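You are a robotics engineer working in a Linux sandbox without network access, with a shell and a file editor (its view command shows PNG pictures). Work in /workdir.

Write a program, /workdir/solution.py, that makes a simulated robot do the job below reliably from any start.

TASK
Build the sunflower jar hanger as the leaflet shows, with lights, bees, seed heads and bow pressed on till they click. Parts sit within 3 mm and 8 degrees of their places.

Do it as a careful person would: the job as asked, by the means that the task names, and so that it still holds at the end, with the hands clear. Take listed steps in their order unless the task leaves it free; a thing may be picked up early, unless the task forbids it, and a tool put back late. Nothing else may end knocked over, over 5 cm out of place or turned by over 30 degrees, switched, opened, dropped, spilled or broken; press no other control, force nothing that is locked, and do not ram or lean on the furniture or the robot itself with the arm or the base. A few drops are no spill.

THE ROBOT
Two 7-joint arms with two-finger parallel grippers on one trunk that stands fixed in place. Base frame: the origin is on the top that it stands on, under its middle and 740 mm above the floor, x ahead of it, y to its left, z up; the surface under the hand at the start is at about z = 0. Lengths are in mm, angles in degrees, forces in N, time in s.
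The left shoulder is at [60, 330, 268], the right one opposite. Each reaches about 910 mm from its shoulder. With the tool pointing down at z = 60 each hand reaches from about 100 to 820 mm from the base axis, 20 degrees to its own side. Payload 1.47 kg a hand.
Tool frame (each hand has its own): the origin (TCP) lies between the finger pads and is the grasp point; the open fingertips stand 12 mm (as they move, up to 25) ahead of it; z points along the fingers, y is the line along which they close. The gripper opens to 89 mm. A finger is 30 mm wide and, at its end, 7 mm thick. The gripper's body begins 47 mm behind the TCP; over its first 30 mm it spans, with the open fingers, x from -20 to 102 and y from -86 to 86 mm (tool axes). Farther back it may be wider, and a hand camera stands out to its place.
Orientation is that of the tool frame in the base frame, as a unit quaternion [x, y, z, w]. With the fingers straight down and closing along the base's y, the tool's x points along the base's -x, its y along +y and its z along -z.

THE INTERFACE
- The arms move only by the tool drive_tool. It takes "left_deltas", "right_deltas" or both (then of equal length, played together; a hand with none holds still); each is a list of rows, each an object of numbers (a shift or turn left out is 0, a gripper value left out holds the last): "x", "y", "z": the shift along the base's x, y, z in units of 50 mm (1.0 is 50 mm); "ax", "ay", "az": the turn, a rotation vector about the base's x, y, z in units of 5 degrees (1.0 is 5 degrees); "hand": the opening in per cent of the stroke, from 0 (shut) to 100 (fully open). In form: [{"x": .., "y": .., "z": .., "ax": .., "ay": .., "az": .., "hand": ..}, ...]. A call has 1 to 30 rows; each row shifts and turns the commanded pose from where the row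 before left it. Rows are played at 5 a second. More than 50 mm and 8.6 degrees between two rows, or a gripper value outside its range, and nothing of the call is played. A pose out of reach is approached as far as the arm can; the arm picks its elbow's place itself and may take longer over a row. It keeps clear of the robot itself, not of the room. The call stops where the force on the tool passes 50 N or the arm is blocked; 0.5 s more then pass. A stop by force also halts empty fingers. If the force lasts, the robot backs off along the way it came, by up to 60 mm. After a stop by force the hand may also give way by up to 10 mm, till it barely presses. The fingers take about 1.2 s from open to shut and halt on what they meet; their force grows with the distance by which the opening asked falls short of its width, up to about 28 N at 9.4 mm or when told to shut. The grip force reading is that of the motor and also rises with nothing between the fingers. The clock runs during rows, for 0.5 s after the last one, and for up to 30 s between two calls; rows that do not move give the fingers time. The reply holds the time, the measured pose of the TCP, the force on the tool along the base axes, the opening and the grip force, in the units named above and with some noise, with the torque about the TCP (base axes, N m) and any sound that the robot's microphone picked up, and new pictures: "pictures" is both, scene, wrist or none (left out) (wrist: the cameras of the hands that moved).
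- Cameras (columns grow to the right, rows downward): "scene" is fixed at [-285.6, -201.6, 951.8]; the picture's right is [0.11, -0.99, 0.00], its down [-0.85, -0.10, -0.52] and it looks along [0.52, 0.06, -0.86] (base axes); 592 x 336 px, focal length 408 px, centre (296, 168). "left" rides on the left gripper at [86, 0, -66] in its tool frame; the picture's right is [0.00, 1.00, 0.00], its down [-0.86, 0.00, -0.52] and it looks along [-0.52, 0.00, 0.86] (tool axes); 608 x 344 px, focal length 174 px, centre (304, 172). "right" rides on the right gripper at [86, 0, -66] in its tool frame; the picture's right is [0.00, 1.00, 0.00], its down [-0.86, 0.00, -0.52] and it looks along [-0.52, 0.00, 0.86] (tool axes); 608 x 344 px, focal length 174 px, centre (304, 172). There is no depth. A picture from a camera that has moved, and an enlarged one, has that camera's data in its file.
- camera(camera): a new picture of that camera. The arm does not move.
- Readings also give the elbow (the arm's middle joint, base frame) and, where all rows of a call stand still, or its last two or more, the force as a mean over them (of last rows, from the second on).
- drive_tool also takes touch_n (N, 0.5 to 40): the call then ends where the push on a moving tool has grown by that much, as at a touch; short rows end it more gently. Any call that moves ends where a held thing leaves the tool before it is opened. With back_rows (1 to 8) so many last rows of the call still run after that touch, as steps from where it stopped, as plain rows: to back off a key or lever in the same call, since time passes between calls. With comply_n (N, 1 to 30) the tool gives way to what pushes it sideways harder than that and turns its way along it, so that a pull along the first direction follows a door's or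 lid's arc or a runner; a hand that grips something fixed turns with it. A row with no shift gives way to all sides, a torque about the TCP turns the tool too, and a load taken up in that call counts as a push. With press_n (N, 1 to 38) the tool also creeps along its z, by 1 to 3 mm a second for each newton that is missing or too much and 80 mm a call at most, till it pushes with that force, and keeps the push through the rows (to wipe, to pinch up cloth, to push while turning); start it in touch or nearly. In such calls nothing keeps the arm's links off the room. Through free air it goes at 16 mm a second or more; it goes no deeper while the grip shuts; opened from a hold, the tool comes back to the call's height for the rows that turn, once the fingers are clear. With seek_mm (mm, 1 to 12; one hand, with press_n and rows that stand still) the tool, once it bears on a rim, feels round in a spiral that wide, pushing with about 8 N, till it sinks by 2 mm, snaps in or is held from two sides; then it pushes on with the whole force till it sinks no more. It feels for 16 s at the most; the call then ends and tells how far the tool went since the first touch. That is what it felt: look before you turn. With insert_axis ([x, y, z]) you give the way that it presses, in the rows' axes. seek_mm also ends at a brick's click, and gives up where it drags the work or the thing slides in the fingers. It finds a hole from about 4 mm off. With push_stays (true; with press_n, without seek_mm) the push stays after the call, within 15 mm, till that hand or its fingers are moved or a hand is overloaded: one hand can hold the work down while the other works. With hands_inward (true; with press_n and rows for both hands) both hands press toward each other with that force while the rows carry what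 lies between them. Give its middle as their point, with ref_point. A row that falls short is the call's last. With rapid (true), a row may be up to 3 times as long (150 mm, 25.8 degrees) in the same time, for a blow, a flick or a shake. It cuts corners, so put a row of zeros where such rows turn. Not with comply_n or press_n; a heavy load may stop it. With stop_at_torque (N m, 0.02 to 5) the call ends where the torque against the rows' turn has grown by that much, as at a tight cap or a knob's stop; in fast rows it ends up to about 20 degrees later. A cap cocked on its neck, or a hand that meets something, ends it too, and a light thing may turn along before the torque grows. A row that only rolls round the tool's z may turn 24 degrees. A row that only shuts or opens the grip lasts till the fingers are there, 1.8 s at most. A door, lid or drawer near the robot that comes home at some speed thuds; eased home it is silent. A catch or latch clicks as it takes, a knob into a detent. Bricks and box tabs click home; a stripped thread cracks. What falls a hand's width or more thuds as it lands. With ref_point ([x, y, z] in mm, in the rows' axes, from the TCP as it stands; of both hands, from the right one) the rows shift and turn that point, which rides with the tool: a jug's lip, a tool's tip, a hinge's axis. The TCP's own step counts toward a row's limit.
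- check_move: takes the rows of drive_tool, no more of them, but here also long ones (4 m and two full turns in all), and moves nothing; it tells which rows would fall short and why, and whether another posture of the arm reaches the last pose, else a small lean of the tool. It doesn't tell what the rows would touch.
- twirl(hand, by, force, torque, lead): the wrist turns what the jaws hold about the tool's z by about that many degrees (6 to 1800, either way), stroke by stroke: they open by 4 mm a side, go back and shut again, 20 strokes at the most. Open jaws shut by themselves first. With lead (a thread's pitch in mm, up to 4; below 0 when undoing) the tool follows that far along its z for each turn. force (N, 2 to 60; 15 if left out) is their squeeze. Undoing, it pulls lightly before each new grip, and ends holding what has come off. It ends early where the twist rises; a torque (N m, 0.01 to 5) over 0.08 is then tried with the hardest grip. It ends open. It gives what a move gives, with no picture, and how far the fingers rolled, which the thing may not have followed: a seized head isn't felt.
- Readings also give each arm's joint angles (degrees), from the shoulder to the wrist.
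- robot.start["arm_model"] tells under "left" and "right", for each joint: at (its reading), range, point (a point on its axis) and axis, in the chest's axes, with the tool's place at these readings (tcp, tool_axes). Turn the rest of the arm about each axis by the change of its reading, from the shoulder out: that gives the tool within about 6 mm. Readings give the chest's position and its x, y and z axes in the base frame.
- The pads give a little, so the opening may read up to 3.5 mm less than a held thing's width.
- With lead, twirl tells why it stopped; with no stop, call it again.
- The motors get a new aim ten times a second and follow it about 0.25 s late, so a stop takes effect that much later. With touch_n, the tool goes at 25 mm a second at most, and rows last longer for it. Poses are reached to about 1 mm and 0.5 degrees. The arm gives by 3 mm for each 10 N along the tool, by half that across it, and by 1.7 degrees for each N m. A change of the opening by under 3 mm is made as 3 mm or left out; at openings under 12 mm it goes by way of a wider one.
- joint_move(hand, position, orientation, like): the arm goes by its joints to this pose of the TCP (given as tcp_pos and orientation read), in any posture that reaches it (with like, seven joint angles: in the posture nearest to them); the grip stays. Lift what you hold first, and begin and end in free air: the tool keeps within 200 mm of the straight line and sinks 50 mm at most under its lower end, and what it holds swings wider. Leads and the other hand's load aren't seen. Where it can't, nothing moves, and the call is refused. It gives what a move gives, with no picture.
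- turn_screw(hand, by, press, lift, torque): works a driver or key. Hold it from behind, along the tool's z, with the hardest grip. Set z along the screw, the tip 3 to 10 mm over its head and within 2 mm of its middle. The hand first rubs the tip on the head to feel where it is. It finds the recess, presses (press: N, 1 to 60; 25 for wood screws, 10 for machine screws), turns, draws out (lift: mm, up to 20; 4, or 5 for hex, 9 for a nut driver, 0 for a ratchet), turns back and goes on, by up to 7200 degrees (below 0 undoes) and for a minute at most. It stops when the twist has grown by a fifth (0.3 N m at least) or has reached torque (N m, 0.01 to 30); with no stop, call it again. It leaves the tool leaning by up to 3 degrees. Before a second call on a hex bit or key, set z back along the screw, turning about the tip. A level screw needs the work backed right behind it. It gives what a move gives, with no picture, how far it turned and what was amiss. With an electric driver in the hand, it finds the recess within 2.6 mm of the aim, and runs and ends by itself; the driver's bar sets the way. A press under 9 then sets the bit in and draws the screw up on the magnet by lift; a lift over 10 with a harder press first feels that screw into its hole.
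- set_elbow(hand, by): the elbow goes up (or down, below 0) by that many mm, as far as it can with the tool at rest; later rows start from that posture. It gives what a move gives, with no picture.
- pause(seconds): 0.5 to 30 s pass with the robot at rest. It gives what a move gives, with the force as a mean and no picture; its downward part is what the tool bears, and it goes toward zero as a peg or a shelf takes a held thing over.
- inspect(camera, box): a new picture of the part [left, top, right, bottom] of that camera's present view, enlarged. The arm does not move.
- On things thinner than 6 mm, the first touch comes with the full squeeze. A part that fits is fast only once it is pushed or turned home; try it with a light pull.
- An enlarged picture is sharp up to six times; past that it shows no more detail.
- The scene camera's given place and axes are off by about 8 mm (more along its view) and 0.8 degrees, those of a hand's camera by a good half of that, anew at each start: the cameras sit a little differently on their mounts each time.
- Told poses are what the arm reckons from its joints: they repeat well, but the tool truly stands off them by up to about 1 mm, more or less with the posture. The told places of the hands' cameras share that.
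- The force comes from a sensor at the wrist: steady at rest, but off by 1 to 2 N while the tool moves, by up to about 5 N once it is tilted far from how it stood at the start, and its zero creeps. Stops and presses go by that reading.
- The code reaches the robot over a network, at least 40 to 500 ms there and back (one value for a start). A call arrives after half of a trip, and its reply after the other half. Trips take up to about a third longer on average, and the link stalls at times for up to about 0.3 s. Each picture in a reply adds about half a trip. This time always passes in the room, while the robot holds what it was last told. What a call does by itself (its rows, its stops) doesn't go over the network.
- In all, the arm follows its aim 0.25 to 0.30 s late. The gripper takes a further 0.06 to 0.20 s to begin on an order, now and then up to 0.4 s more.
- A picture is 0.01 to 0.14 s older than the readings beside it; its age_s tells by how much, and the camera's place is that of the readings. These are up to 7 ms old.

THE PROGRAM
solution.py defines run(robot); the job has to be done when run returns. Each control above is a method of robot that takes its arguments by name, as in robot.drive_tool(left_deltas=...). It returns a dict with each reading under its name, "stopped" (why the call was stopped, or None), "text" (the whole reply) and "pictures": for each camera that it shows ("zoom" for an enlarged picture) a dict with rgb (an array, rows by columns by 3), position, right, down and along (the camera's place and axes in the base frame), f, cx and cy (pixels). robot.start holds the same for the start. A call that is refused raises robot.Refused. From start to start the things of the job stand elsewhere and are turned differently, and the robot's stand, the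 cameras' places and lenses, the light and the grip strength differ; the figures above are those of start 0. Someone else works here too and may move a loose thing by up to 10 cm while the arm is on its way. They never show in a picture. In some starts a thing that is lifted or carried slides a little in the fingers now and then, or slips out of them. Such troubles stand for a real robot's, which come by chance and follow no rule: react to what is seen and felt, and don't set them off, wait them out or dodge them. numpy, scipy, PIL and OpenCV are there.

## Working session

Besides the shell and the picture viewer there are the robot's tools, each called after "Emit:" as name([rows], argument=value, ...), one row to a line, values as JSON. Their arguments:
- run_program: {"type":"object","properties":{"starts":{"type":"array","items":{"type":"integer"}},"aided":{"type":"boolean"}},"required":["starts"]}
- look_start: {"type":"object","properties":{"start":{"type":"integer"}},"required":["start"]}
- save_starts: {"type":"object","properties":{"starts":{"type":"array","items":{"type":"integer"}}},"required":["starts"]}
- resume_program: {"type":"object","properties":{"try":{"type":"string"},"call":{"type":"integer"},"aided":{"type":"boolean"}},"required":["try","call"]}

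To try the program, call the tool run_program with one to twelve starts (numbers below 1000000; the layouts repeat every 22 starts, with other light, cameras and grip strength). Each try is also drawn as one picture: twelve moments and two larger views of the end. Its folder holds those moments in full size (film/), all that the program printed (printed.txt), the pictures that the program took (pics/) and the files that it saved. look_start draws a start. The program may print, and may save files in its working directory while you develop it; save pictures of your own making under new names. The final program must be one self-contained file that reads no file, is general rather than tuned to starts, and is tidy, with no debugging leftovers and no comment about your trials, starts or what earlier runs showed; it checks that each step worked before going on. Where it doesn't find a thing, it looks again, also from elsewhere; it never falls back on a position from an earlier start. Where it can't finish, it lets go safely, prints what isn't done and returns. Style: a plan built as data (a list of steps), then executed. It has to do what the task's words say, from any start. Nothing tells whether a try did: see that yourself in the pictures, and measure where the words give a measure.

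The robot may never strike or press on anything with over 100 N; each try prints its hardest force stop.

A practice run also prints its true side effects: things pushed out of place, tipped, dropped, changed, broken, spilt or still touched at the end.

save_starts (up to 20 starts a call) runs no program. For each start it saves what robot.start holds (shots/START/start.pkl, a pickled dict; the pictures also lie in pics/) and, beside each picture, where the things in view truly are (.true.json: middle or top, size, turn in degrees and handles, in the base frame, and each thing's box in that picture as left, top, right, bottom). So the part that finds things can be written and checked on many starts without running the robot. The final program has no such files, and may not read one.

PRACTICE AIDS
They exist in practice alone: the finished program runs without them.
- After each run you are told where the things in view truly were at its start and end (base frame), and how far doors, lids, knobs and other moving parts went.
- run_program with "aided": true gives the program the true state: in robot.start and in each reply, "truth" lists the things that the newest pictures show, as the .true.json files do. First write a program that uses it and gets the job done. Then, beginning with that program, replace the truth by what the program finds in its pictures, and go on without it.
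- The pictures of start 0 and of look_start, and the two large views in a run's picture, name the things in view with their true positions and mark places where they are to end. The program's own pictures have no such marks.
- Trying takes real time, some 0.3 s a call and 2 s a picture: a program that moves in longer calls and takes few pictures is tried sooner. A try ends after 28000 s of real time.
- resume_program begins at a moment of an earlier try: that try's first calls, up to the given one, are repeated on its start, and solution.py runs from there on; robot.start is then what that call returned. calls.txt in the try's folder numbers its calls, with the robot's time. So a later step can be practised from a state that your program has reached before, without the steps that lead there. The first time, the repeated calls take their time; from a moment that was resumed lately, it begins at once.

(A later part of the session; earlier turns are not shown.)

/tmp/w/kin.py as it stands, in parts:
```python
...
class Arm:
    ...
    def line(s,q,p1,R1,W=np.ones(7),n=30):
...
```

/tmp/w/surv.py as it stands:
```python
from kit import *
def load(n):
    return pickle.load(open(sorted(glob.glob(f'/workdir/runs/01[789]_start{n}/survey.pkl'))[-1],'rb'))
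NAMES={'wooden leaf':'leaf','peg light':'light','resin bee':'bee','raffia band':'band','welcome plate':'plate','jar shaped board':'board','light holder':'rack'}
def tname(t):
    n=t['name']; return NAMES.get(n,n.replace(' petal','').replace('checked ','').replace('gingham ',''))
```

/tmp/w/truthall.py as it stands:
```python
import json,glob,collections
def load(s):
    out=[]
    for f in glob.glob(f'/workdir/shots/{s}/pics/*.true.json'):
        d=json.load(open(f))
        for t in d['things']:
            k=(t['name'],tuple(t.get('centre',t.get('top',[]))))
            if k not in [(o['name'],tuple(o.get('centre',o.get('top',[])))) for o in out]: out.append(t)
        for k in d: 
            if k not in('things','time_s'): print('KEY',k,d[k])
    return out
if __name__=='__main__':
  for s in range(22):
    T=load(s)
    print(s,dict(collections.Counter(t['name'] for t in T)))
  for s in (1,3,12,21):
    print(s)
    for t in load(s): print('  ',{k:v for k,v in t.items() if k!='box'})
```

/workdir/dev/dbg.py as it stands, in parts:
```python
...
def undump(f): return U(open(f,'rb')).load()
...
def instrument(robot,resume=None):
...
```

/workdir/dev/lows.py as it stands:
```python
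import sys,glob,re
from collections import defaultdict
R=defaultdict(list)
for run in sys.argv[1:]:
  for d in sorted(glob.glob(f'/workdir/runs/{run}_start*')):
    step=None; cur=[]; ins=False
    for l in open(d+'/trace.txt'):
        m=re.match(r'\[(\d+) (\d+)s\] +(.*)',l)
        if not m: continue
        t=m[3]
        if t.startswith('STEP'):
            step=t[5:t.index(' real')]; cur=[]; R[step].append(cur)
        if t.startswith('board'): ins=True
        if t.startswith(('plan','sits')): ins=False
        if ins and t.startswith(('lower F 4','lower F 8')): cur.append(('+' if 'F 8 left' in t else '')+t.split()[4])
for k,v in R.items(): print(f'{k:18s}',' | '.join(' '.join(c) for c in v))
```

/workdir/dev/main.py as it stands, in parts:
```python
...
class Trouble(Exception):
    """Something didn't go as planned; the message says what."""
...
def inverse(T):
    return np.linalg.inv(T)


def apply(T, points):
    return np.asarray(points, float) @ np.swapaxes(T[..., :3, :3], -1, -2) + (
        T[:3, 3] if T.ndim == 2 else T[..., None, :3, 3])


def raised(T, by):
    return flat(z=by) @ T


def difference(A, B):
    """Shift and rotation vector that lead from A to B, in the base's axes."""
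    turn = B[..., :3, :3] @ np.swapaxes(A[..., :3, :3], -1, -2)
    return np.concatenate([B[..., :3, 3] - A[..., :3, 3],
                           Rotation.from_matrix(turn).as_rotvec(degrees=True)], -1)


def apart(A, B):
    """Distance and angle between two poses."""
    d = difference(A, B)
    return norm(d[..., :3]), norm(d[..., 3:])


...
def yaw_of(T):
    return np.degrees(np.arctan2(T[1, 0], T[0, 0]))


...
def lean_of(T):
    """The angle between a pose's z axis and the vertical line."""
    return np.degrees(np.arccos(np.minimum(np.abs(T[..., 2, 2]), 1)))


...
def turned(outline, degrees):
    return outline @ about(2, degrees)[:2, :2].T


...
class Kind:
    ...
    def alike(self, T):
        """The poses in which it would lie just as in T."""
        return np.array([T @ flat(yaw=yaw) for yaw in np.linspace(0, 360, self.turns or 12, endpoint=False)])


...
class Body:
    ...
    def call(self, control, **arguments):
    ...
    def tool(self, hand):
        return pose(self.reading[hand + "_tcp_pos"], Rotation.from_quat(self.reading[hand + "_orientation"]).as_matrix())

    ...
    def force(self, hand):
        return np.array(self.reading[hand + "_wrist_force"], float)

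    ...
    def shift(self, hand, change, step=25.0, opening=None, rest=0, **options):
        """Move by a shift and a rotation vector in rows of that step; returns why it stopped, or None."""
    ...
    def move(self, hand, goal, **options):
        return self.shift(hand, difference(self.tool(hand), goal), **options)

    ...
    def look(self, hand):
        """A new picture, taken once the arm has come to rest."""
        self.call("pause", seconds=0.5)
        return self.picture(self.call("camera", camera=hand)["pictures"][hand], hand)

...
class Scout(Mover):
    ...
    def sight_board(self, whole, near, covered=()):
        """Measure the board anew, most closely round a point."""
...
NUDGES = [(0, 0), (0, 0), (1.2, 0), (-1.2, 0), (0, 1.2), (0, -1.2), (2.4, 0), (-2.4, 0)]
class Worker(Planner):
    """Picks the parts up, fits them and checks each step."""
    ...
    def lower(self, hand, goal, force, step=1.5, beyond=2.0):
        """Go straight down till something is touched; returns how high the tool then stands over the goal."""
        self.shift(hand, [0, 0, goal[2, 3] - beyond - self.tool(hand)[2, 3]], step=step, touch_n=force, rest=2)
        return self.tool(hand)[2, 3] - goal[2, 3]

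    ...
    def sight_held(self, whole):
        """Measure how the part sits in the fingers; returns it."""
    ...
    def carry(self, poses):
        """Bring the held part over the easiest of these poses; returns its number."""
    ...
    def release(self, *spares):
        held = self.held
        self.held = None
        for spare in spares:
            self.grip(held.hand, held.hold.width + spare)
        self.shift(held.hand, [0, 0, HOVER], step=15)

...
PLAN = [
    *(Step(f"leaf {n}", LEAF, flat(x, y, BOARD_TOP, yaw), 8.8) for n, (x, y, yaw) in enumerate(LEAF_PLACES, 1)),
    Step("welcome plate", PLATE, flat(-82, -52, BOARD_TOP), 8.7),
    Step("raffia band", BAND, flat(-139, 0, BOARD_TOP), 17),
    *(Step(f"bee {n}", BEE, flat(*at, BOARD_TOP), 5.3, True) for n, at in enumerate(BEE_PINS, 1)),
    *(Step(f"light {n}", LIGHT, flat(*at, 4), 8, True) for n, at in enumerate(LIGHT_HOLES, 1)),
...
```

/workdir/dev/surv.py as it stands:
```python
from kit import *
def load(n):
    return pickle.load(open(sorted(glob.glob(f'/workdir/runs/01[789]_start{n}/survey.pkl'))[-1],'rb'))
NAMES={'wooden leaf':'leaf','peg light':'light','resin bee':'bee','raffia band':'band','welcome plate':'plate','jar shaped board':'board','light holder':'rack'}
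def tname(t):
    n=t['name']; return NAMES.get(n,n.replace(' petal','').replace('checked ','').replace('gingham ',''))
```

View /workdir/v/leaflet_full.png

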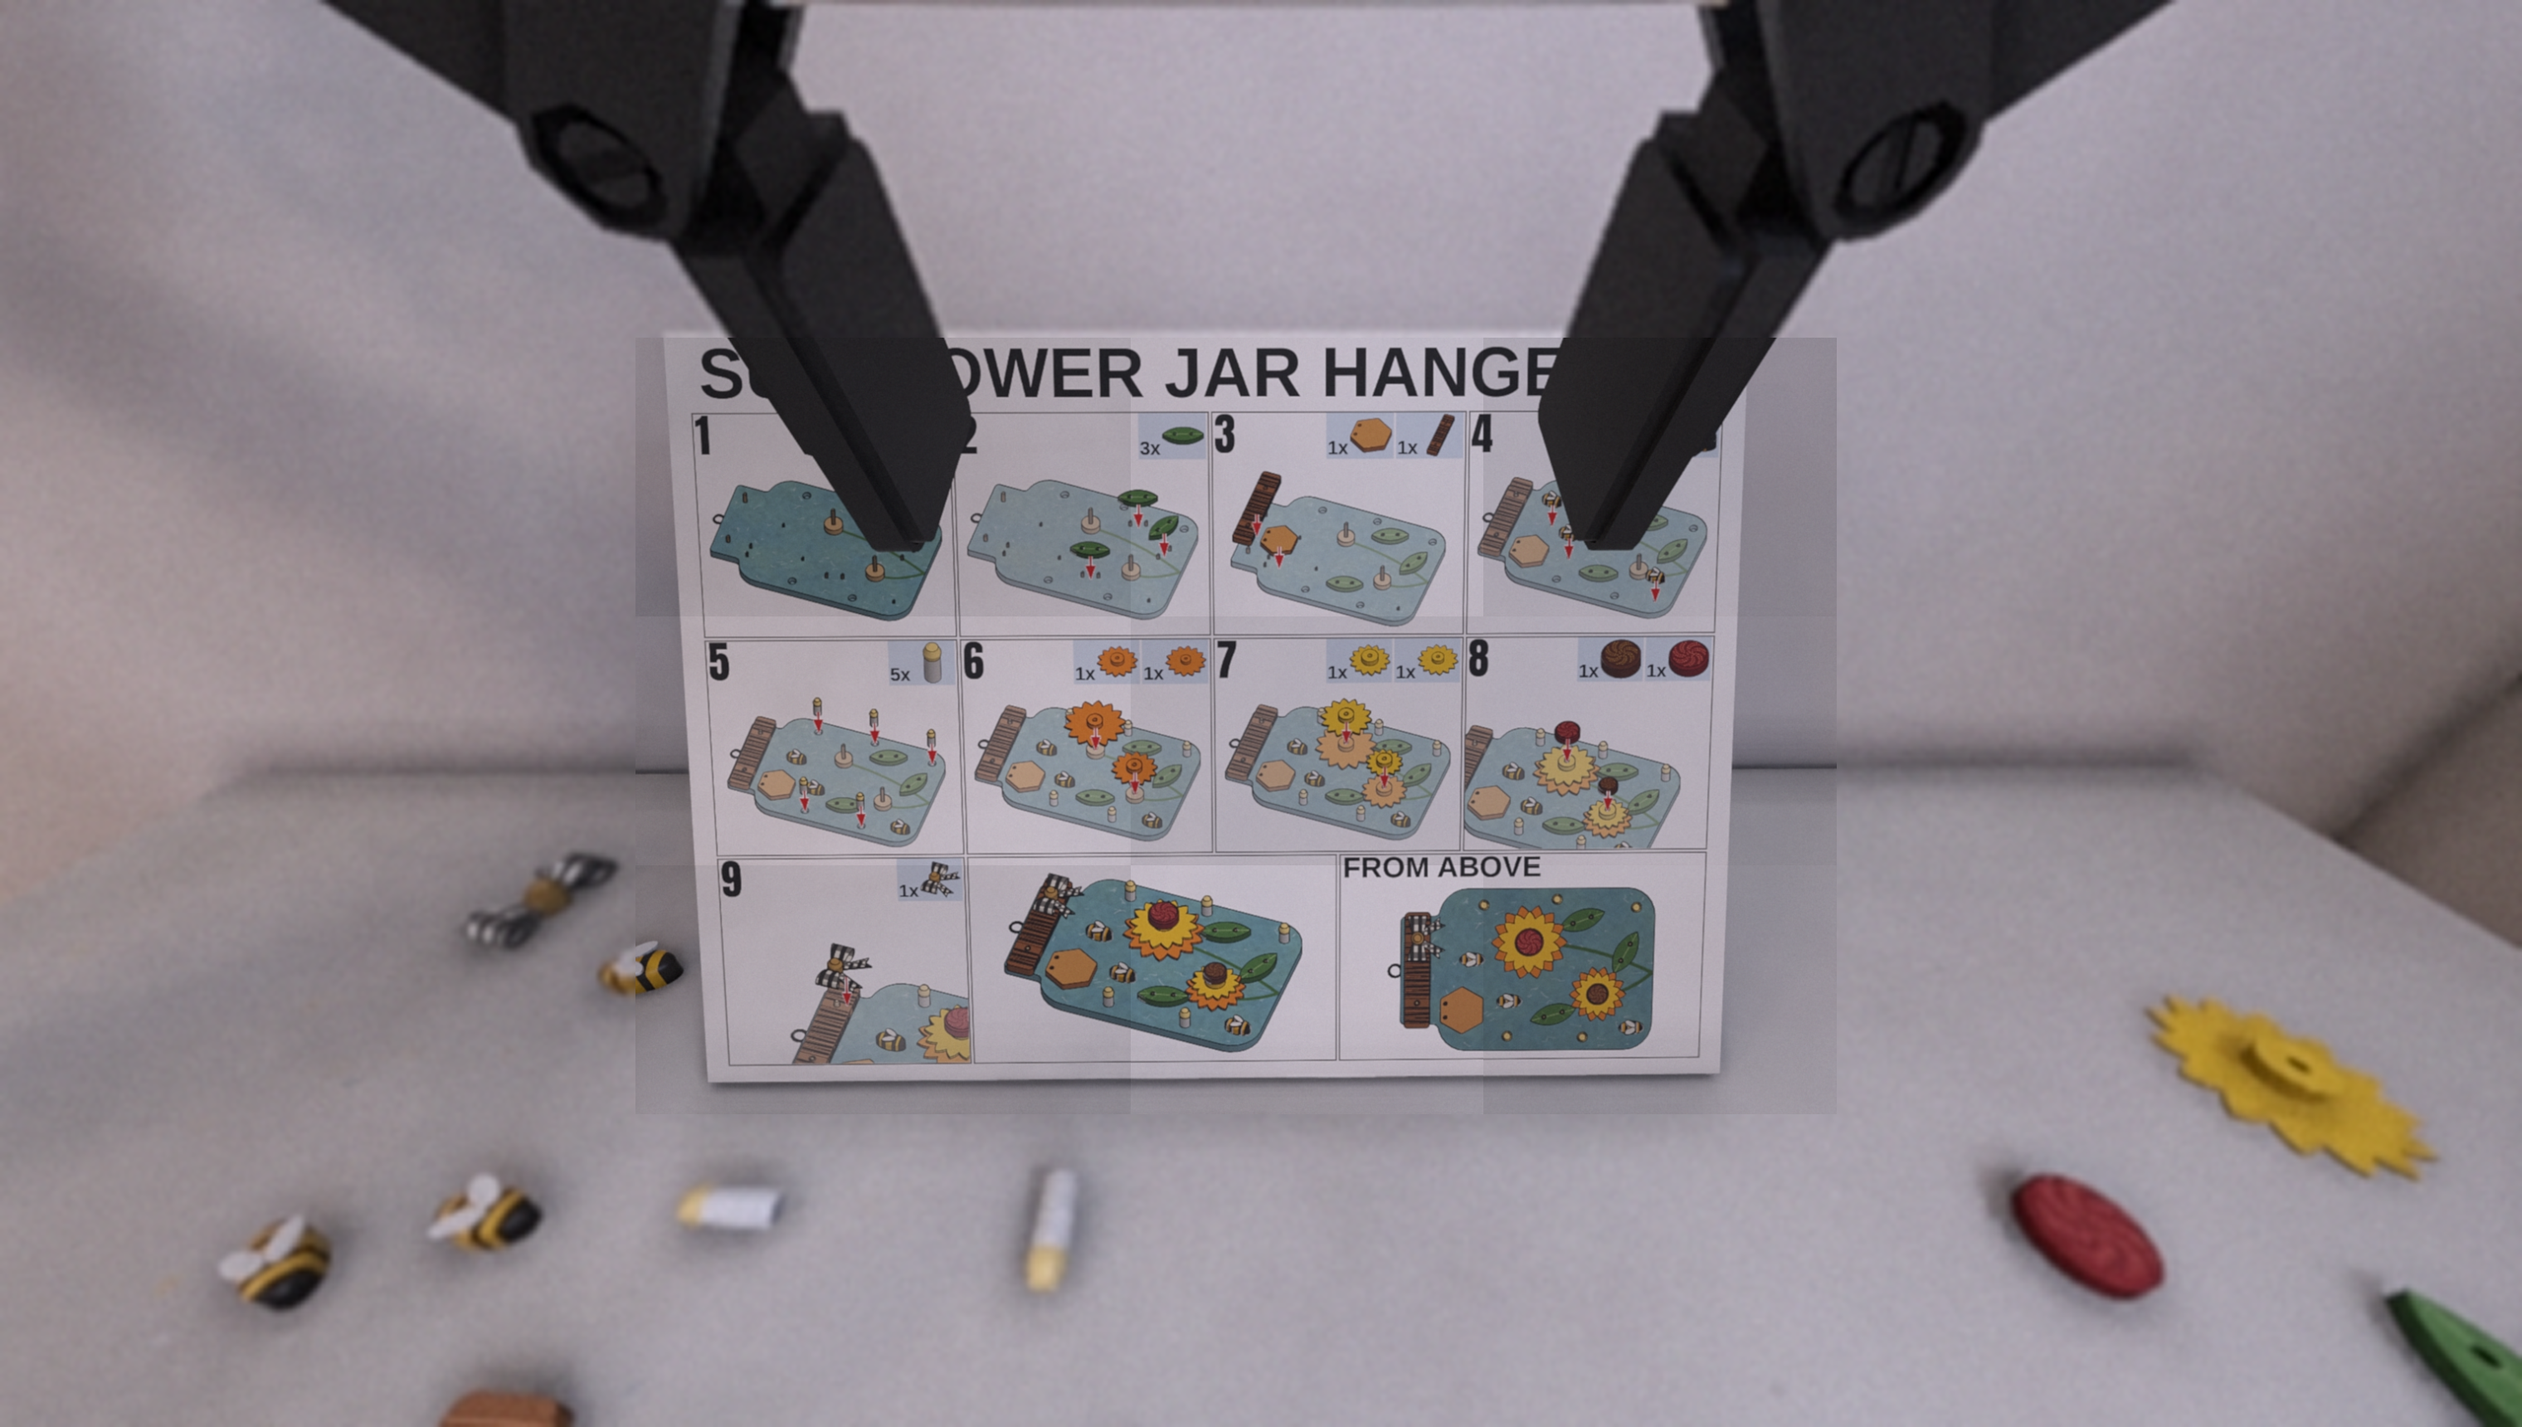

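```bash
cd /workdir; cat dev/t_probe2.py dev/t_ref.py; cat dev/kit.py | head -60; python3 dev/lows.py 026
```

```text
from t_ref import *
from scipy.optimize import least_squares
P=pickle.load(open('probe_all.pkl','rb'))
H=[];Fr=[];why=[]
def rel(B):
    out=[]
    for cy in(-330,330): out.append(B-[60,cy,0,0])
    return min(out,key=lambda b:norm(b[:,:2]).min())
for p in P:
    Q=p['Q']
    if 'body' in p['why'] and len(Q)>2:
        q=(Q[-1]+Q[-2])/2; g=gaps(dict(p,q=q))
        if min(g['self'][0],g['pole'][0]+12)>20 and min(g['ownbase'][0],g['othbase'][0])<45: H.append(rel(allballs(p['hand'],q,p['w'])[12:]))
    if len(Q)>2: Fr.append(rel(allballs(p['hand'],Q[-2],p['w'])[12:]))
H=np.array(H);Fr=np.array(Fr); print(len(H),len(Fr))
grp=np.array([0]*6+[1,1,2,3,4,4]*2+[5]*4+[6,7,7,8,9,9]+[10]*(H.shape[1]-28))
print(H.shape, len(grp))
def gap(B,base,dr): return (norm(B[:,:,None,:3]-base[:,:3])-(B[:,:,3]+dr[grp])[:,:,None]-base[:,3]).min((1,2))
def mk(x): return np.array([[a,0,z,r] for a,z,r in x[:18].reshape(6,3)])
x0=np.r_[[0,0,68, 35,40,58, 20,85,58, 8,125,58, 0,160,56, 0,200,58],np.zeros(11)]
for reg in (10,0.7):
    f=lambda x:np.r_[gap(H,mk(x),x[18:]),np.minimum(gap(Fr,mk(x),x[18:]),0),0.1*(x[:18]-x0[:18]),reg*x[18:]*(3 if reg>5 else 1)]
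    r=least_squares(f,x0,loss='soft_l1',f_scale=2); x=r.x
    print(mk(x).round().tolist(),x[18:].round(1)); print('hit',np.percentile(gap(H,mk(x),x[18:]),[0,5,25,50,75,95,98,100]).round(1),'free',np.sort(gap(Fr,mk(x),x[18:]))[:12].round())
from kit import *
import re,ast
def parse(pattern):
    A=[];Rf=[]
    for f in sorted(glob.glob(pattern)):
        cur={h:None for h in HANDS}; w={h:88 for h in HANDS}
        for l in open(f):
            m=re.match(r"REFUSED joint_move (\{.*?\})",l)
            if m:
                d=ast.literal_eval(m[1]); h=d['hand']
                if cur[h] is not None: Rf.append(dict(hand=h,q=np.array(d['like']),frm=cur[h],other=cur[OTHER[h]],w=w[h],f=f))
                continue
            m=re.match(r"(\d+) \S+ (joint_move|drive_tool) \{'(hand': '|)(left|right).* q (\[.*?\]) F .* w (\S+)",l)
            if m:
                h=m[4]; q=np.array(ast.literal_eval(m[5])); w[h]=float(m[6])
                A.append(dict(hand=h,q=q,frm=cur[h],other=cur[OTHER[h]],w=w[h],f=f,kind=m[2],n=int(m[1]))); cur[h]=q
    return A,Rf
def allballs(hand,q,w):
    frames,places,tools=chain(hand,q); pads,rest=hand_balls(w); small=np.vstack([rest,pads[::5]])
    return np.vstack([np.c_[link_balls(frames,places)[0],ARM_BALLS[:,4]],np.c_[apply(tools[0],small[:,:3]),small[:,3]]])
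def pair(a,b):
    d=norm(a[:,None,:3]-b[:,:3])-a[:,3:]-b[:,3]; i,j=np.unravel_index(d.argmin(),d.shape); return d[i,j],i,j
def gaps(r):
    B=allballs(r['hand'],r['q'],r['w']); own=slice(6,12) if r['hand']=='left' else slice(0,6); oth=slice(0,6) if r['hand']=='left' else slice(6,12)
    g=dict(ownbase=pair(B[5:],FIXED_BALLS[own]),othbase=pair(B[5:],FIXED_BALLS[oth]),pole=pair(B[5:],FIXED_BALLS[12:]),self=pair(B[12:],B[:5]))
    if r['other'] is not None: g['other']=pair(B[5:],allballs(OTHER[r['hand']],r['other'],60))
    return g
if __name__=='__main__':
    A,Rf=parse('/workdir/runs/02[46]_start*/log.txt'); print(len(A),len(Rf))
    seen=set()
    for r in Rf:
        d=np.abs(r['q']-r['frm']).max()
        if d<9:
            g=gaps(r); k=min(g,key=lambda k:g[k][0]); g0=gaps(dict(r,q=r['frm']))
            key=(r['f'],k,g[k][1:])
            if key in seen: continue
            seen.add(key); print(r['f'][14:25],r['hand'][0],'d%.0f'%d,k,'%.0f (from %.0f)'%(g[k][0],g0[k][0]),'ball',g[k][1]+(12 if k=='self' else 5),g[k][2],r['q'].round().astype(int).tolist())
    for kind in('joint_move','drive_tool'):
        G=[gaps(a) for a in A if a['kind']==kind]
        for k in ('ownbase','othbase','pole','self','other'):
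            v=np.sort([g[k][0] for g in G if k in g]); print(kind,k,v[[0,3,10,30,100]].round())
import sys,pickle,time,glob,os; sys.path.insert(0,'/workdir/dev')
from main import *
import truthall
from mont import mont
np.set_printoptions(suppress=True,linewidth=200,precision=2)
def pack(p):
    return dict(jpg=cv2.imencode('.jpg',p.rgb,[cv2.IMWRITE_JPEG_QUALITY,96,cv2.IMWRITE_JPEG_SAMPLING_FACTOR,cv2.IMWRITE_JPEG_SAMPLING_FACTOR_444])[1],hid=cv2.imencode('.png',p.hidden)[1],camera=p.camera,f=p.f,centre=p.centre,hand=p.hand,tool=p.tool,opening=p.opening,white=p.white)
def unpack(d):
    return Picture(cv2.imdecode(d['jpg'],1),d['camera'],d['f'],d['centre'],d['hand'],d['tool'],d['opening'],d['white'],cv2.imdecode(d['hid'],0))
def overlay(p,things,scale=1,margin=10,crop=True):
    q=p.crop(np.vstack([t.points for t in things]),margin,1e9) if crop else p
    if q is None: return np.zeros((10,10,3),np.uint8)
    im=cv2.resize(q.rgb[...,::-1],None,fx=scale,fy=scale,interpolation=cv2.INTER_CUBIC if scale>=1 else cv2.INTER_AREA)
    for t in things:
        for a in edges(q,t.kind.shape,t.pose,2.5)[1]: cv2.circle(im,tuple(np.int32(((a+0.5)*scale-0.5)*16)),10,(255,0,255),-1,cv2.LINE_AA,4)
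    return im
class Fake:
    Refused=Exception
    def __init__(s,n): s.start=pickle.load(open(f'/workdir/shots/{n}/start.pkl','rb'))
class Logged:
    "wraps the robot: writes every call to log.txt"
    def __init__(s,robot): s.r=robot; s.start=robot.start; s.Refused=robot.Refused; s.f=open('log.txt','w'); s.n=0; s.truth={}; s.maxf=0
    def __getattr__(s,name):
        def f(**k):
            short={a:(np.round(b,1).tolist() if a in('position','like') else (len(b),{x:round(y,3) for x,y in b[0].items() if y}) if 'deltas' in a else b) for a,b in k.items() if a!='orientation'}
            try: r=getattr(s.r,name)(**k)
            except s.Refused as e: print('REFUSED',name,short,e,file=s.f,flush=True); raise
            s.n+=1; h=k.get('hand') or ('left' if 'left_deltas' in k else 'right' if 'right_deltas' in k else None)
            print(s.n,r.get('t'),name,short,*([r[h+'_tcp_pos'],'q',r[h+'_joint angles'],'F',r[h+'_wrist_force'],'w',r[h+'_grip_width']] if h else []),(r.get('stopped') or '')[:70],r.get('heard',''),file=s.f,flush=True)
            if h: s.maxf=max(s.maxf,r[h+'_wrist_force'][2])
            if name in('camera','inspect'):
                for t in r.get('truth',[]): s.truth[(t['name'],*t.get('centre',[]))]=t
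            return r
        return f
leaf 1             6.8 -0.6 | -0.4 | 6.7 -0.8 | -0.7 | 0.1 | -0.6 | -0.5 | -0.5 | -0.5 | -0.1 | -0.7 | -0.8
leaf 2             5.8 6.9 8.3 5.1 8.6 5.1 8.4 6.6 7.0 8.3 8.3 7.0 8.5 -0.6 | 6.9 -0.7 | 6.7 8.5 8.3 -0.7 | -0.7 |  | -0.1 | 6.8 -0.5 | 0.1 -0.0 8.7 -0.4 8.8 8.3 8.5 -0.6 8.4 7.1 8.3 -0.6 | 0.5 | -0.4 | -0.5 | 
leaf 3             -0.7 | 7.2 -0.2 | -0.6 | -0.7 | -0.5 | -0.4 | -0.4 | -0.1 | -0.5 | -0.0
welcome plate      0.1 | 0.0 | -0.1 | 0.1 | -0.2 | -0.1 | -0.1 | 0.3 | -0.4 | 0.0
raffia band        0.1 | -0.0 | -0.1 | 0.3 | 0.6 | 0.2 | -0.1 | 8.5 +-0.3 | -0.0 | 0.4
bee 1              1.2 | 1.4 | 4.0 1.1 | 1.0 | 4.7 1.3 | 1.3 | 1.3 | 1.6 | 1.5 | 1.2
bee 2              1.4 | 1.5 | 1.3 | 1.2 | 1.3 | 1.3 | 1.4 | 1.4 | 1.6 | 1.2
bee 3               | 1.2 | 17.3 17.3 17.4 17.3 17.4 17.4 17.5 17.4 18.1 18.1 18.2 18.1 18.1 18.2 18.1 18.2 16.8 17.6 17.6 17.6 17.6 17.6 17.6 17.7 17.3 17.3 17.4 17.3 17.3 17.4 17.4 17.4 17.6 17.6 17.7 17.6 17.6 17.6 17.6 17.6 17.2 17.2 17.2 17.2 17.2 17.2 17.2 17.2 17.8 18.1 18.2 18.2 18.2 18.1 18.2 18.2 17.1 17.1 17.1 17.1 17.1 17.1 17.1 17.1 17.6 17.7 17.7 17.7 17.7 17.7 17.6 17.7 17.8 17.0 15.5 15.0 15.8 15.8 15.7 15.1 | 1.5 |  | 1.6 | 1.2 | 1.1 | 1.7 | 1.4
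light 1            1.3 | 1.6 | 1.1 | 1.6 | 1.3 | 1.2 | 1.5
light 2            1.1 | 1.4 | 0.8 | 1.2 | 1.3 | 1.7 | 1.0
light 3            1.5 | 1.4 | 5.0 6.3 6.2 4.0 -1.5 0.6 | 1.1 1.0 8.0 6.3 1.4 1.4 8.2 7.3 1.5 1.0 1.2 7.2 1.5 1.5 8.4 8.2 1.8 | 1.2 |  | 1.6
light 4            1.4 | 1.2 | 1.2 | 1.2 | 1.2 | 6.6 1.3
light 5             | 0.7 | 0.2 | 1.2 | 1.2 | 1.3
large orange ring  -0.3 | -0.2 | 28.4 -0.6 | 28.8 29.0 30.7 -0.4 | -0.5
small orange ring  28.2 28.7 30.4 -0.5 | -0.5 | -0.8 | -0.4 | -0.5
large yellow ring  -0.4 | -0.7 | 17.5 17.5 -0.4 | -0.6 | -0.6
small yellow ring  18.5 16.7 18.3 -0.6 | 17.4 16.2 18.1 -0.8 | 16.8 -1.0 | 16.6 18.7 17.3 -0.4 | 17.9 16.9 17.6 -0.7
red seed head      5.2 5.5 8.2 2.8 | 1.8 | 1.7 | 5.3 2.2 | 2.0
brown seed head    7.3 6.8 7.2 1.8 | 4.7 1.9 | 1.9 | 5.2 2.4 | 5.1 5.9 7.8 5.0 2.4
bow                1.5 | 4.3 4.7 4.7 4.4 4.5 4.5 5.4 4.9 53.0 | 4.5 1.7 | 1.6 | 1.5
```

```bash
cd /workdir; cat dev/t_bias.py; grep -n -A14 "STEP small yellow" runs/026_start6/trace.txt | cut -c1-220; sed -n '/STEP small yellow/,/STEP red/p' runs/026_start11/trace.txt | cut -c1-200
```

```text
import sys; sys.path.insert(0,'dev')
from exp import *
import main
P=pics('008_start1'); sh=leaf_shape()
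S=pickle.load(open('dev/cal.pkl','rb')); R=S[2][0]; L=S[1][0]
T0=flat(359.2,-566,-1.2,175)
def make(g):
  def edge_profiles(picture, pixels, normals, inside, outside, reach):
    steps = np.arange(-reach - 3, reach + 4)
    line = pixels[:, None] + steps[:, None] * normals[:, None]
    colours = sample(picture.colours, line)
    lin=sample(blur((picture.rgb/picture.white)**g,0.7),line)
    step = norm(lin[:, 2:] - lin[:, :-2])
    before, here, after = step[:, 1:-3], step[:, 2:-2], step[:, 3:-1]
    places = steps[3:-3] + np.clip(0.5 * (before - after) / np.minimum(before - 2 * here + after, -1e-6), -0.5, 0.5)
    inner, outer = colours[:, 1:-5], colours[:, 5:-1]
    c=norm(colours[:,4:-2]-colours[:,2:-4])/(0.4+norm(colours[:,3:-3]))
    def suits(colours, paint): return 1 / (1 + (misfit(colours, paint[:, None]) / 3.5) ** 2)
    beyond = np.where(outside[:, None] < 0, 1.2 - 0.6 * suits(outer, inside), 0.3 + 0.7 * suits(outer, outside))
    worth = c ** 2 / (c ** 2 + 0.05 ** 2) * suits(inner, inside) * np.minimum(beyond, 1)
    return places, worth * (here >= before) * (here > after) * picture.shows(line[:, 3:-3])
  return edge_profiles
for g in (0,1,1.5,2.2):
    if g: main.edge_profiles=make(g)
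    o=[]
    for p in P[-3:]:
        T=T0 if p.tag!='lifted' else p.tool@inverse(P[-2].tool)@T0
        x,f=fit([p],sh,lambda x,p:T@twist(x),[3,3,3,3,3,4],(3,1.5,.7,.7,.7)); T1=T@twist(x)
        o.append((inverse(p.camera)@T1)[2,3])
    for V,s,T in (([p for p in R if 'red' in p.tag],head_shape(18,'red'),flat(295.5,-511.1,-0.5)),([p for p in R if 'brown' in p.tag],head_shape(14,'brown'),flat(424.3,-445.6,-0.5)),([p for p in R if 'leaf' in p.tag],sh,flat(359.3,-566.1,-0.87,-5)),([p for p in L if p.tag=='bee'],bee_shape(),flat(446.4,31.6,0.56,202)),([p for p in L if 'plate' in p.tag],plate_shape(),flat(456.5,155.4,0.56,91))):
        x,f=fit(V,s,lambda x,p:T@twist(x),[3,3,3,.3,.3,4],(3,1.5,.7,.7)); T=T@twist(x); e=[]
        for p in V:
            x,f=fit([p],s,lambda x,p:T@twist(x),[3,3,3,.3,.3,4],(.7,.7)); e.append(round(float((inverse(p.camera)@(T@twist(x)-T))[2,3]),1))
        o.append(e)
    print(g,np.array(o[:3]),o[3:])
250:[999 1224s] STEP small yellow ring real 1157
251-[999 1224s]  plan small yellow ring cpu0 small yellow ring@[549.4, -497.3, 6.0] y16.2 l0.0 right c1.5 tilt0 open 36 
252-[1007 1235s]   stock [549.0, -497.0] 84.0 cpu1 found ['small yellow ring@[549.6, -497.1, 6.0] y16.2 l0.0 T[549.0, -496.0, 6.0] y-87.0 tilt0 z[0.0, 12.0]'] unk 0 known 5
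253-[1013 1245s]   picked w 23.7
254-[1019 1252s]   held q0.97 n 1 moved [-1.1, 0.8, 1.0, 0.1, 0.2, -0.4] w 23.7 small yellow ring@[329.4, -300.6, 70.6] y50.7 l0.1 T[329.0, -299.0, 72.0] y-52.0 tilt0 z[65.0, 78.0]
255-[1020 1252s]   board q0.91 n 1 moved [0.3, 0.1, -0.1] [0.0, -0.02, 0.0]
256-[1023 1257s]   lower F 4 left 17.9 off [0.4, 0.5] F [0.3, 0.4, 0.2]
257-[1028 1260s]   held q0.96 n 1 moved [-0.2, -0.4, -0.5, 0.0, -0.7, 0.1] w 23.7 small yellow ring@[328.8, -299.4, 70.6] y50.7 l0.7 T[329.0, -298.0, 71.0] y-52.0 tilt1 z[65.0, 78.0]
258-[1029 1260s]   board q0.92 n 1 moved [-0.1, -0.0, 0.3] [-0.01, 0.0, 0.02]
259-[1032 1265s]   lower F 4 left 16.9 off [-0.2, 0.1] F [0.4, 0.2, -0.3]
260-[1037 1268s]   held q0.95 n 1 moved [0.2, 0.2, 0.3, -0.1, 0.2, -0.1] w 23.7 small yellow ring@[329.5, -299.9, 70.7] y50.3 l0.4 T[329.0, -299.0, 72.0] y-52.0 tilt0 z[65.0, 78.0]
261-[1038 1268s]   board q0.91 n 1 moved [0.3, 0.0, -0.1] [0.0, -0.0, 0.02]
262-[1041 1272s]   lower F 4 left 17.6 off [-0.6, -0.5] F [-0.3, 0.1, 0.2]
263-[1046 1275s]   held q0.95 n 1 moved [-0.3, 0.2, -0.3, 0.1, -0.2, 0.0] w 23.7 small yellow ring@[329.9, -299.4, 70.6] y50.8 l0.3 T[330.0, -298.0, 71.0] y-52.0 tilt0 z[65.0, 78.0]
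264-[1047 1275s]   board q0.91 n 1 moved [-0.1, -0.1, 0.1] [-0.0, 0.01, -0.01]
[905 1168s] STEP small yellow ring real 1100
[905 1168s]  plan small yellow ring cpu0 small yellow ring@[504.4, -604.6, 6.0] y19.0 l0.0 right c3.5 tilt14 open 36 
[912 1176s]   stock [504.0, -605.0] 84.0 cpu1 found ['small yellow ring@[504.6, -603.8, 6.0] y18.9 l0.0 T[504.0, -603.0, 6.0] y45.0 tilt0 z[0.0, 12.0]'] unk 0 known 5
[918 1186s]   picked w 23.7
[923 1192s]   held q0.95 n 1 moved [-1.1, 0.7, 0.7, -0.1, 0.4, -0.3] w 23.7 small yellow ring@[255.5, -340.5, 71.0] y27.9 l0.5 T[256.0, -340.0, 72.0] y53.0 tilt0 z[66.0, 78.0]
[924 1192s]   board q0.86 n 1 moved [0.2, -0.3, -0.0] [0.01, 0.05, -0.08]
[927 1196s]   lower F 4 left 18.5 off [0.4, 0.3] F [0.8, -0.5, 0.8]
[932 1199s]   held q0.97 n 1 moved [-0.1, 0.2, 0.1, -0.0, -0.2, 0.0] w 23.7 small yellow ring@[256.9, -340.0, 70.5] y27.2 l0.6 T[257.0, -339.0, 71.0] y53.0 tilt1 z[65.0, 78.0]
[933 1199s]   board q0.86 n 1 moved [-0.1, -0.2, 0.0] [0.0, -0.0, -0.03]
[936 1204s]   lower F 4 left 16.7 off [-0.8, -0.2] F [0.7, -0.5, 0.3]
[941 1207s]   held q0.96 n 1 moved [0.1, -0.3, 0.1, 0.0, -0.0, -0.1] w 23.7 small yellow ring@[257.1, -340.0, 70.6] y26.9 l0.1 T[257.0, -339.0, 71.0] y52.0 tilt0 z[65.0, 78.0]
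[942 1207s]   board q0.86 n 1 moved [0.3, 0.1, -0.0] [-0.01, 0.0, -0.0]
[945 1212s]   lower F 4 left 18.3 off [0.3, -0.0] F [0.7, -0.7, 0.8]
[950 1215s]   held q0.96 n 1 moved [-0.1, 0.3, -0.2, -0.1, -0.4, -0.0] w 23.7 small yellow ring@[257.3, -340.4, 71.3] y27.5 l0.7 T[258.0, -339.0, 72.0] y53.0 tilt1 z[66.0, 79.0]
[951 1215s]   board q0.87 n 1 moved [-0.0, -0.1, 0.1] [-0.0, 0.0, 0.01]
[954 1222s]   lower F 4 left -0.6 off [0.5, -0.4] F [0.5, -0.6, 0.5]
[957 1223s]   sits small yellow ring True q0.82 rel [-0.4, 0.4, -0.4, 0.2, -0.2, -0.1] small yellow ring@[256.8, -340.0, 39.4] y27.0 l0.3 T[257.0, -339.0, 40.0] y53.0 tilt0 z[34.0, 46.0]
[963 1229s]   board q0.82 n 1 moved [0.1, -0.0, -0.1] [0.02, -0.01, 0.1]
[964 1229s]   CHECK small yellow ring True q0.89 rel [-0.1, -0.5, -0.7, 0.2, -0.1, -0.1] small yellow ring@[256.9, -340.2, 39.0] y-75.8 l0.3 T[257.0, -339.0, 40.0] y53.0 tilt0 z[34.0, 46.0]
[964 1229s] STEP red seed head real 1177
```

```bash
cd /workdir/dev; cat > t_miss.py <<'E'
from dbg import *
import re,ast
from collections import defaultdict
R=defaultdict(list)
STEP={s.name:s for s in PLAN}
for run in sys.argv[1:]:
  for d in sorted(glob.glob(f'/workdir/runs/{run}_start*')):
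    k=0; h=None
    for l in open(d+'/trace.txt'):
        m=re.match(r'\[(\d+) (\d+)s\] +(.*)',l)
        if not m: continue
        t=m[3]
        if t.startswith('STEP'): step=STEP[t[5:t.index(' real')]]
        if t.startswith(('picked','TROUBLE')): k=0; h=None; tot=np.zeros(6)
        if t.startswith('held'):
            h=undump(f'{d}/st/{int(m[1]):04d}_held.pkl'); mv=np.array(ast.literal_eval(re.search(r'moved (\[.*?\])',t)[1])); tot=tot+mv
        if t.startswith('lower F 4') and h:
            left=float(t.split()[4]); off=np.array(ast.literal_eval(re.search(r'off (\[.*?\])',t)[1])); tool=h['pics'][0]['tool']
            o=turned(off,-yaw_of(tool))+NUDGES[k%8]; k+=1; h=None
            if left<step.entry+1.5: R[step.kind.name].append((*o,left<min(step.entry-2.2,4) or 3<left<step.entry-8,step.entry-left,k,lean_of(tool),*tot[:3],d[14:]))
import matplotlib; matplotlib.use('Agg'); import matplotlib.pyplot as plt
fig,ax=plt.subplots(3,4,figsize=(14,10))
for a,(k,v) in zip(ax.ravel(),R.items()):
    V=np.array([r[:-1] for r in v],float); a.scatter(V[:,0],V[:,1],c=['g' if x else 'r' for x in V[:,2]],s=14); a.set_title(k); a.set_xlim(-3,3); a.set_ylim(-3,3); a.grid()
    f=V[V[:,4]==1]; print(f'{k:18s} n{len(f)} first-hit {f[:,2].mean():.2f} moved(tool) mean',f[:,6:9].mean(0).round(1),'sd',f[:,6:9].std(0).round(1))
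plt.tight_layout(); plt.savefig('/workdir/v/miss.png',dpi=80)
E
python3 t_miss.py 024 025 026
```

```text
Traceback (most recent call last):
  File "/workdir/dev/t_miss.py", line 21, in <module>
    import matplotlib; matplotlib.use('Agg'); import matplotlib.pyplot as plt
    ^^^^^^^^^^^^^^^^^
ModuleNotFoundError: No module named 'matplotlib'
```

```bash
cd /workdir/dev; python3 - <<'E'
s=open('t_miss.py').read(); s=s[:s.index('import matplotlib')]+'''im=np.full((3*330,4*330,3),255,np.uint8)
for i,(k,v) in enumerate(R.items()):
    V=np.array([r[:-1] for r in v],float); c=np.array([165+330*(i%4),170+330*(i//4)])
    for g in range(-3,4):
        col=(0,0,0) if g==0 else (210,210,210); cv2.line(im,tuple(c+[g*50,-150]),tuple(c+[g*50,150]),col); cv2.line(im,tuple(c+[-150,g*50]),tuple(c+[150,g*50]),col)
    cv2.putText(im,k,tuple(c+[-150,-153]),0,0.5,(0,0,0),1)
    for r in V: cv2.circle(im,tuple(np.int32(c+r[:2]*[50,-50]+np.random.randn(2)*1.5)),3,(0,160,0) if r[2] else (0,0,255),-1)
    f=V[V[:,4]==1]; print(f'{k:18s} n{len(f)} first-hit {f[:,2].mean():.2f} moved(tool) mean',f[:,6:9].mean(0).round(1),'sd',f[:,6:9].std(0).round(1))
cv2.imwrite('/workdir/v/miss.png',im)
'''
open('t_miss.py','w').write(s)
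E
python3 t_miss.py 024 025 026
```

```text
leaf               n46 first-hit 0.76 moved(tool) mean [-0.6 -0.1  0.9] sd [0.8 0.6 0.6]
plate              n14 first-hit 1.00 moved(tool) mean [-0.2  0.1  0. ] sd [0.4 0.4 0.3]
band               n20 first-hit 1.00 moved(tool) mean [-0.1  0.   0. ] sd [0.4 0.4 0.2]
bee                n39 first-hit 0.95 moved(tool) mean [ 0.1 -0.1 -0.1] sd [0.5 0.4 0.3]
light              n54 first-hit 0.93 moved(tool) mean [ 0.  -0.1 -0.1] sd [0.4 0.4 0.3]
large orange ring  n9 first-hit 0.56 moved(tool) mean [-0.4 -0.4  0.8] sd [0.4 0.6 0.3]
small orange ring  n9 first-hit 0.78 moved(tool) mean [-0.6 -0.2  0.8] sd [0.6 0.7 0.4]
large yellow ring  n9 first-hit 0.78 moved(tool) mean [-0.6 -0.2  0.4] sd [0.6 0.6 0.3]
small yellow ring  n9 first-hit 0.22 moved(tool) mean [-0.4 -0.4  0.9] sd [1.2 0.7 0.3]
red seed head      n9 first-hit 0.56 moved(tool) mean [ 0.3 -0.1 -0.4] sd [0.4 0.5 0.3]
brown seed head    n9 first-hit 0.22 moved(tool) mean [-0.1 -0.2 -0.4] sd [0.4 0.7 0.3]
bow                n16 first-hit 0.44 moved(tool) mean [ 0.2  0.1 -0.5] sd [1.7 0.7 1.8]
```

View /workdir/v/miss.png

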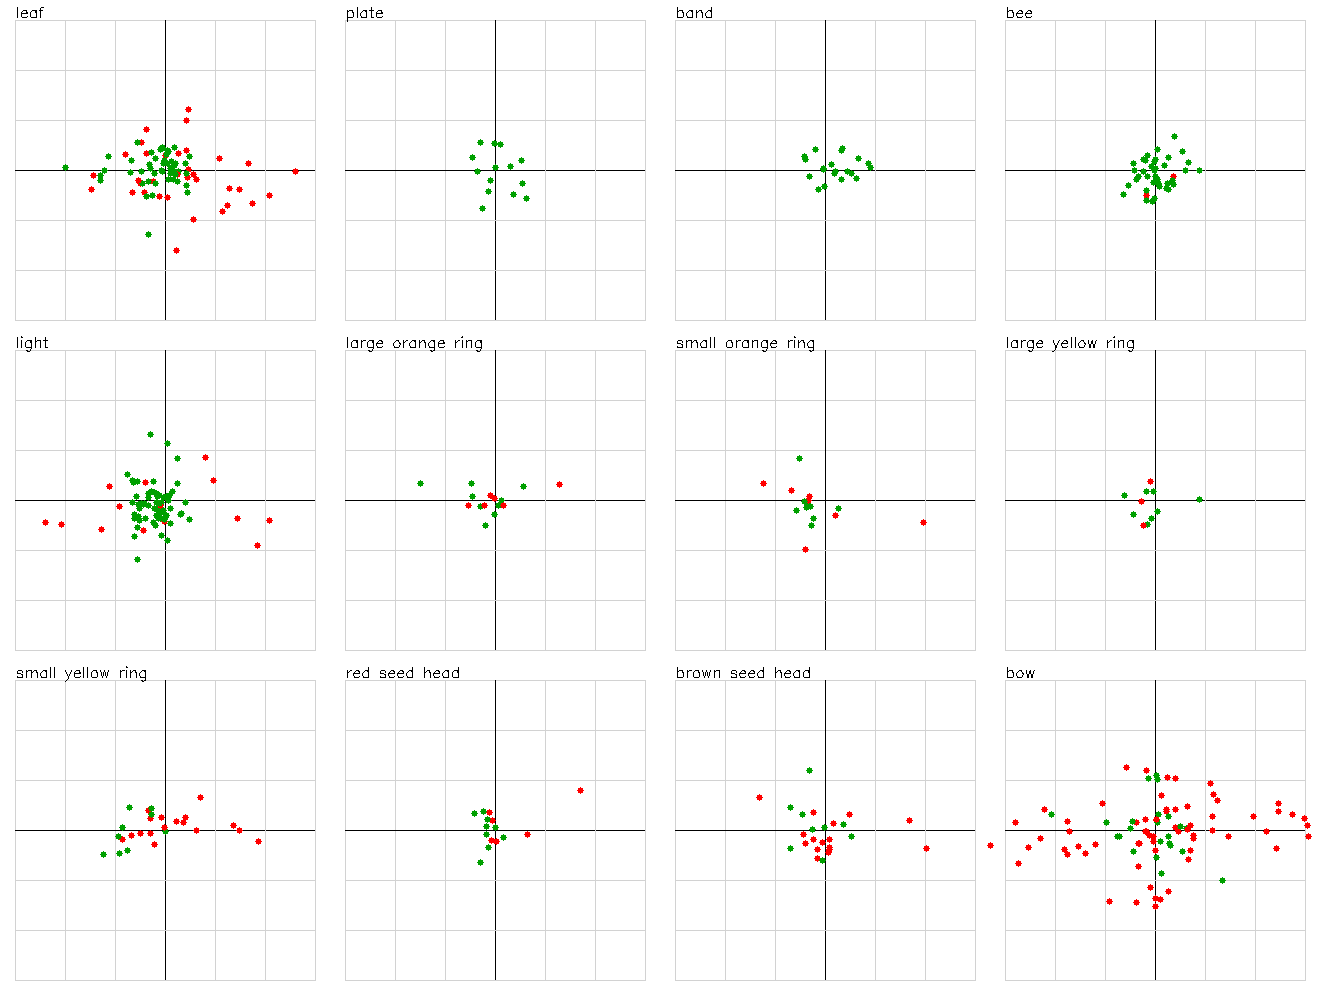

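```bash
cd /workdir; sed -n '/STEP leaf 2/,/STEP leaf 3/p' runs/026_start0/trace.txt | cut -c1-190 | head -34; ls runs/026_start0/ov | sed -n 8,24p | tr '\n' ' '
```

```text
[117 134s] STEP leaf 2 real 164
[117 134s]  plan leaf 2 cpu0 None
[133 143s]   stock [236.0, 169.0] 444.0 cpu7 found ['rack[157.0, 100.0]', 'plate[84.0, -63.0]', 'bow[336.0, 278.0]', 'bee[364.0, 184.0]', 'light[-77.0, 35.0]', 'light[367.0, 40.0]', 'light[4
[133 143s]  plan leaf 2 cpu0 None
[149 159s]   stock [593.0, -618.0] 444.0 cpu6 found ['red seed head[697.0, -306.0]', 'leaf[728.0, -403.0]', 'leaf[517.0, -592.0]', 'brown seed head[606.0, -570.0]'] unk 23 known 18
[149 159s]  plan leaf 2 cpu0 leaf@[727.7, -403.1, 4.5] y49.1 l0.0 right c6.6 tilt14 open 38 
[155 175s]   stock [728.0, -403.0] 85.00000084451257 cpu2 found ['leaf@[727.7, -403.5, 4.5] y49.2 l0.0 T[729.0, -403.0, 5.0] y49.0 tilt0 z[0.0, 9.0]'] unk 237 known 18
[161 186s]   picked w 26.0
[169 197s]   held q0.95 n 1 moved [-1.7, -0.9, 1.4, -0.0, -0.0, 0.2] w 26.0 leaf@[207.9, -329.7, 35.8] y-69.7 l0.1 T[209.0, -329.0, 37.0] y-70.0 tilt0 z[32.0, 41.0]
[170 197s]   board q1.05 n 1 moved [0.1, 0.2, -0.2] [-0.02, 0.06, -0.02]
[173 203s]   lower F 4 left 5.8 off [0.3, -0.1] F [0.0, -0.2, -0.4]
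[178 206s]   held q0.96 n 1 moved [-0.4, -0.1, 0.3, -0.1, -0.1, 0.1] w 26.0 leaf@[208.0, -327.1, 36.6] y-69.2 l0.2 T[209.0, -326.0, 38.0] y-69.0 tilt0 z[33.0, 42.0]
[179 206s]   board q1.05 n 1 moved [-0.1, -0.1, -0.1] [0.01, -0.0, -0.02]
[182 213s]   lower F 4 left 6.9 off [0.4, -0.4] F [0.3, -1.8, 2.4]
[187 216s]   held q0.96 n 1 moved [-0.3, 0.1, -0.1, 0.1, -0.5, 0.1] w 26.0 leaf@[208.4, -326.9, 36.9] y-69.6 l0.7 T[209.0, -326.0, 38.0] y-70.0 tilt1 z[33.0, 43.0]
[188 216s]   board q1.05 n 1 moved [0.1, 0.1, 0.3] [-0.02, 0.01, 0.02]
[191 222s]   lower F 4 left 8.3 off [0.3, 0.4] F [0.1, 0.3, 0.4]
[196 224s]   held q0.96 n 1 moved [0.0, 0.2, -0.2, -0.0, -0.2, 0.0] w 26.0 leaf@[207.9, -326.8, 37.2] y-69.7 l0.4 T[208.0, -326.0, 38.0] y-70.0 tilt0 z[33.0, 43.0]
[197 224s]   board q1.05 n 1 moved [-0.0, -0.0, 0.2] [0.02, -0.01, -0.03]
[200 231s]   lower F 4 left 5.1 off [0.2, -0.2] F [0.2, 0.2, 0.1]
[205 234s]   held q0.95 n 1 moved [0.2, -0.4, 0.2, -0.1, 0.0, -0.0] w 26.0 leaf@[207.9, -326.5, 37.1] y-69.7 l0.3 T[209.0, -326.0, 38.0] y-70.0 tilt1 z[33.0, 43.0]
[206 234s]   board q1.04 n 1 moved [-0.2, 0.1, -0.2] [-0.0, -0.01, 0.01]
[209 241s]   lower F 4 left 8.6 off [0.1, 0.5] F [0.3, 0.1, -0.2]
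[214 244s]   held q0.96 n 1 moved [0.1, 0.2, -0.2, 0.1, -0.0, 0.0] w 26.0 leaf@[207.9, -326.5, 37.3] y-69.8 l0.2 T[209.0, -325.0, 38.0] y-70.0 tilt0 z[34.0, 43.0]
[215 244s]   board q1.05 n 1 moved [-0.0, -0.0, -0.0] [-0.01, 0.01, -0.02]
[218 250s]   lower F 4 left 5.1 off [-0.5, -0.9] F [-0.6, -0.7, -0.3]
[223 254s]   held q0.96 n 1 moved [-0.1, 0.2, 0.1, 0.0, -0.1, -0.0] w 26.0 leaf@[207.9, -326.6, 37.4] y-69.3 l0.3 T[208.0, -326.0, 38.0] y-69.0 tilt0 z[34.0, 43.0]
[224 254s]   board q1.04 n 1 moved [0.3, 0.2, -0.1] [0.01, -0.0, 0.03]
[227 259s]   lower F 4 left 8.4 off [0.6, -0.1] F [0.2, 0.3, 0.0]
[232 262s]   held q0.95 n 1 moved [0.2, 0.1, -0.0, -0.0, 0.0, 0.1] w 26.0 leaf@[208.6, -326.5, 36.6] y-69.5 l0.2 T[209.0, -325.0, 37.0] y-69.0 tilt0 z[33.0, 42.0]
[233 262s]   board q1.05 n 1 moved [0.1, 0.0, 0.2] [-0.01, 0.0, -0.01]
[236 268s]   lower F 4 left 6.6 off [0.0, 0.9] F [0.0, 0.3, 0.0]
[237 269s] PRINT leaf 2: the leaf won't go on
[237 269s] TROUBLE Trouble the leaf won't go on
0116_board.jpg 0117_check.jpg 0133_stock.jpg 0149_stock.jpg 0155_stock.jpg 0169_held.jpg 0170_board.jpg 0178_held.jpg 0179_board.jpg 0187_held.jpg 0188_board.jpg 0196_held.jpg 0197_board.jpg 0205_held.jpg 0206_board.jpg 0214_held.jpg 0215_board.jpg 
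```

```bash
cd /workdir; cat > solution.py <<'E'
import sys; sys.path.insert(0,'/workdir/dev')
import dbg, main, numpy as np
from main import *
def run(robot):
    main.PLAN[:]=[s for s in main.PLAN if s.name in ('leaf 1','leaf 2','leaf 3','raffia band','bee 1','light 1','light 2','small orange ring','small yellow ring','brown seed head','bow')]
    out=open('seek.txt','w'); rng=np.random.default_rng(int(abs(robot.start['left_tcp_pos'][0])*10))
    def insert(self, step):
        held, hand = self.held, self.held.hand
        seats = step.kind.alike(step.seat)
        seat = seats[self.carry(self.board.pose @ seats)]
        self.clicked = False
        for k,(r,mode) in enumerate([(1.6,'seek'),(1.6,'seek'),(0.9,'comply'),(0,'seek'),(0,'seek')]):
            self.move(hand, raised(self.board.pose @ seat @ held.tool, step.entry + 12), step=15, touch_n=8)
            whole = self.look(hand); before=held.tool.copy()
            self.sight_board(whole, apply(self.board.pose, seat[:3, 3]), [self.sight_held(whole)])
            if k: print('    slid',difference(inverse(before),inverse(held.tool)).round(1).tolist(),file=out,flush=True)
            goal = self.board.pose @ seat @ held.tool
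            nudge=turned(np.array([r,0]),rng.uniform(0,360))
            goal[:2, 3] += turned(nudge, yaw_of(goal))
            for height in (6, 2.5):
                self.move(hand, raised(goal, step.entry + height), step=4, rest=2)
            left = left0 = self.lower(hand, goal, 4); t0=self.reading['t']; txt=''
            if left >= min(step.entry - 2.2, 4):
                o=dict(seek_mm=3) if mode=='seek' else dict(comply_n=1.5)
                rep=self.call('drive_tool',**{hand+'_deltas':[{}]*(3 if mode=='seek' else 10)},press_n=5,insert_axis=[0,0,-1],**o)
                left=self.tool(hand)[2,3]-goal[2,3]; txt=rep['stopped'] or rep['text'][:150]
            print(step.name,mode,nudge.round(1),'left %.1f -> %.1f'%(left0,left),'moved',turned(self.tool(hand)[:2,3]-goal[:2,3],-yaw_of(goal)).round(1),'turn %.1f'%apart(self.tool(hand),goal)[1],'F',self.force(hand),'%.0fs'%(self.reading['t']-t0),txt,file=out,flush=True)
            if left < min(step.entry - 2.2, 4) and (k>=2 or self.clicked):
                self.inserted_by = hand
                return self.release(8)
            self.shift(hand, [0, 0, step.entry + 6 - left], step=8)
        held.troubles += 1
        raise Trouble(f"the {step.kind.name} won't go on")
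    main.Worker.insert=insert
    dbg.instrument(robot)
E
```

```text
(no output)
```

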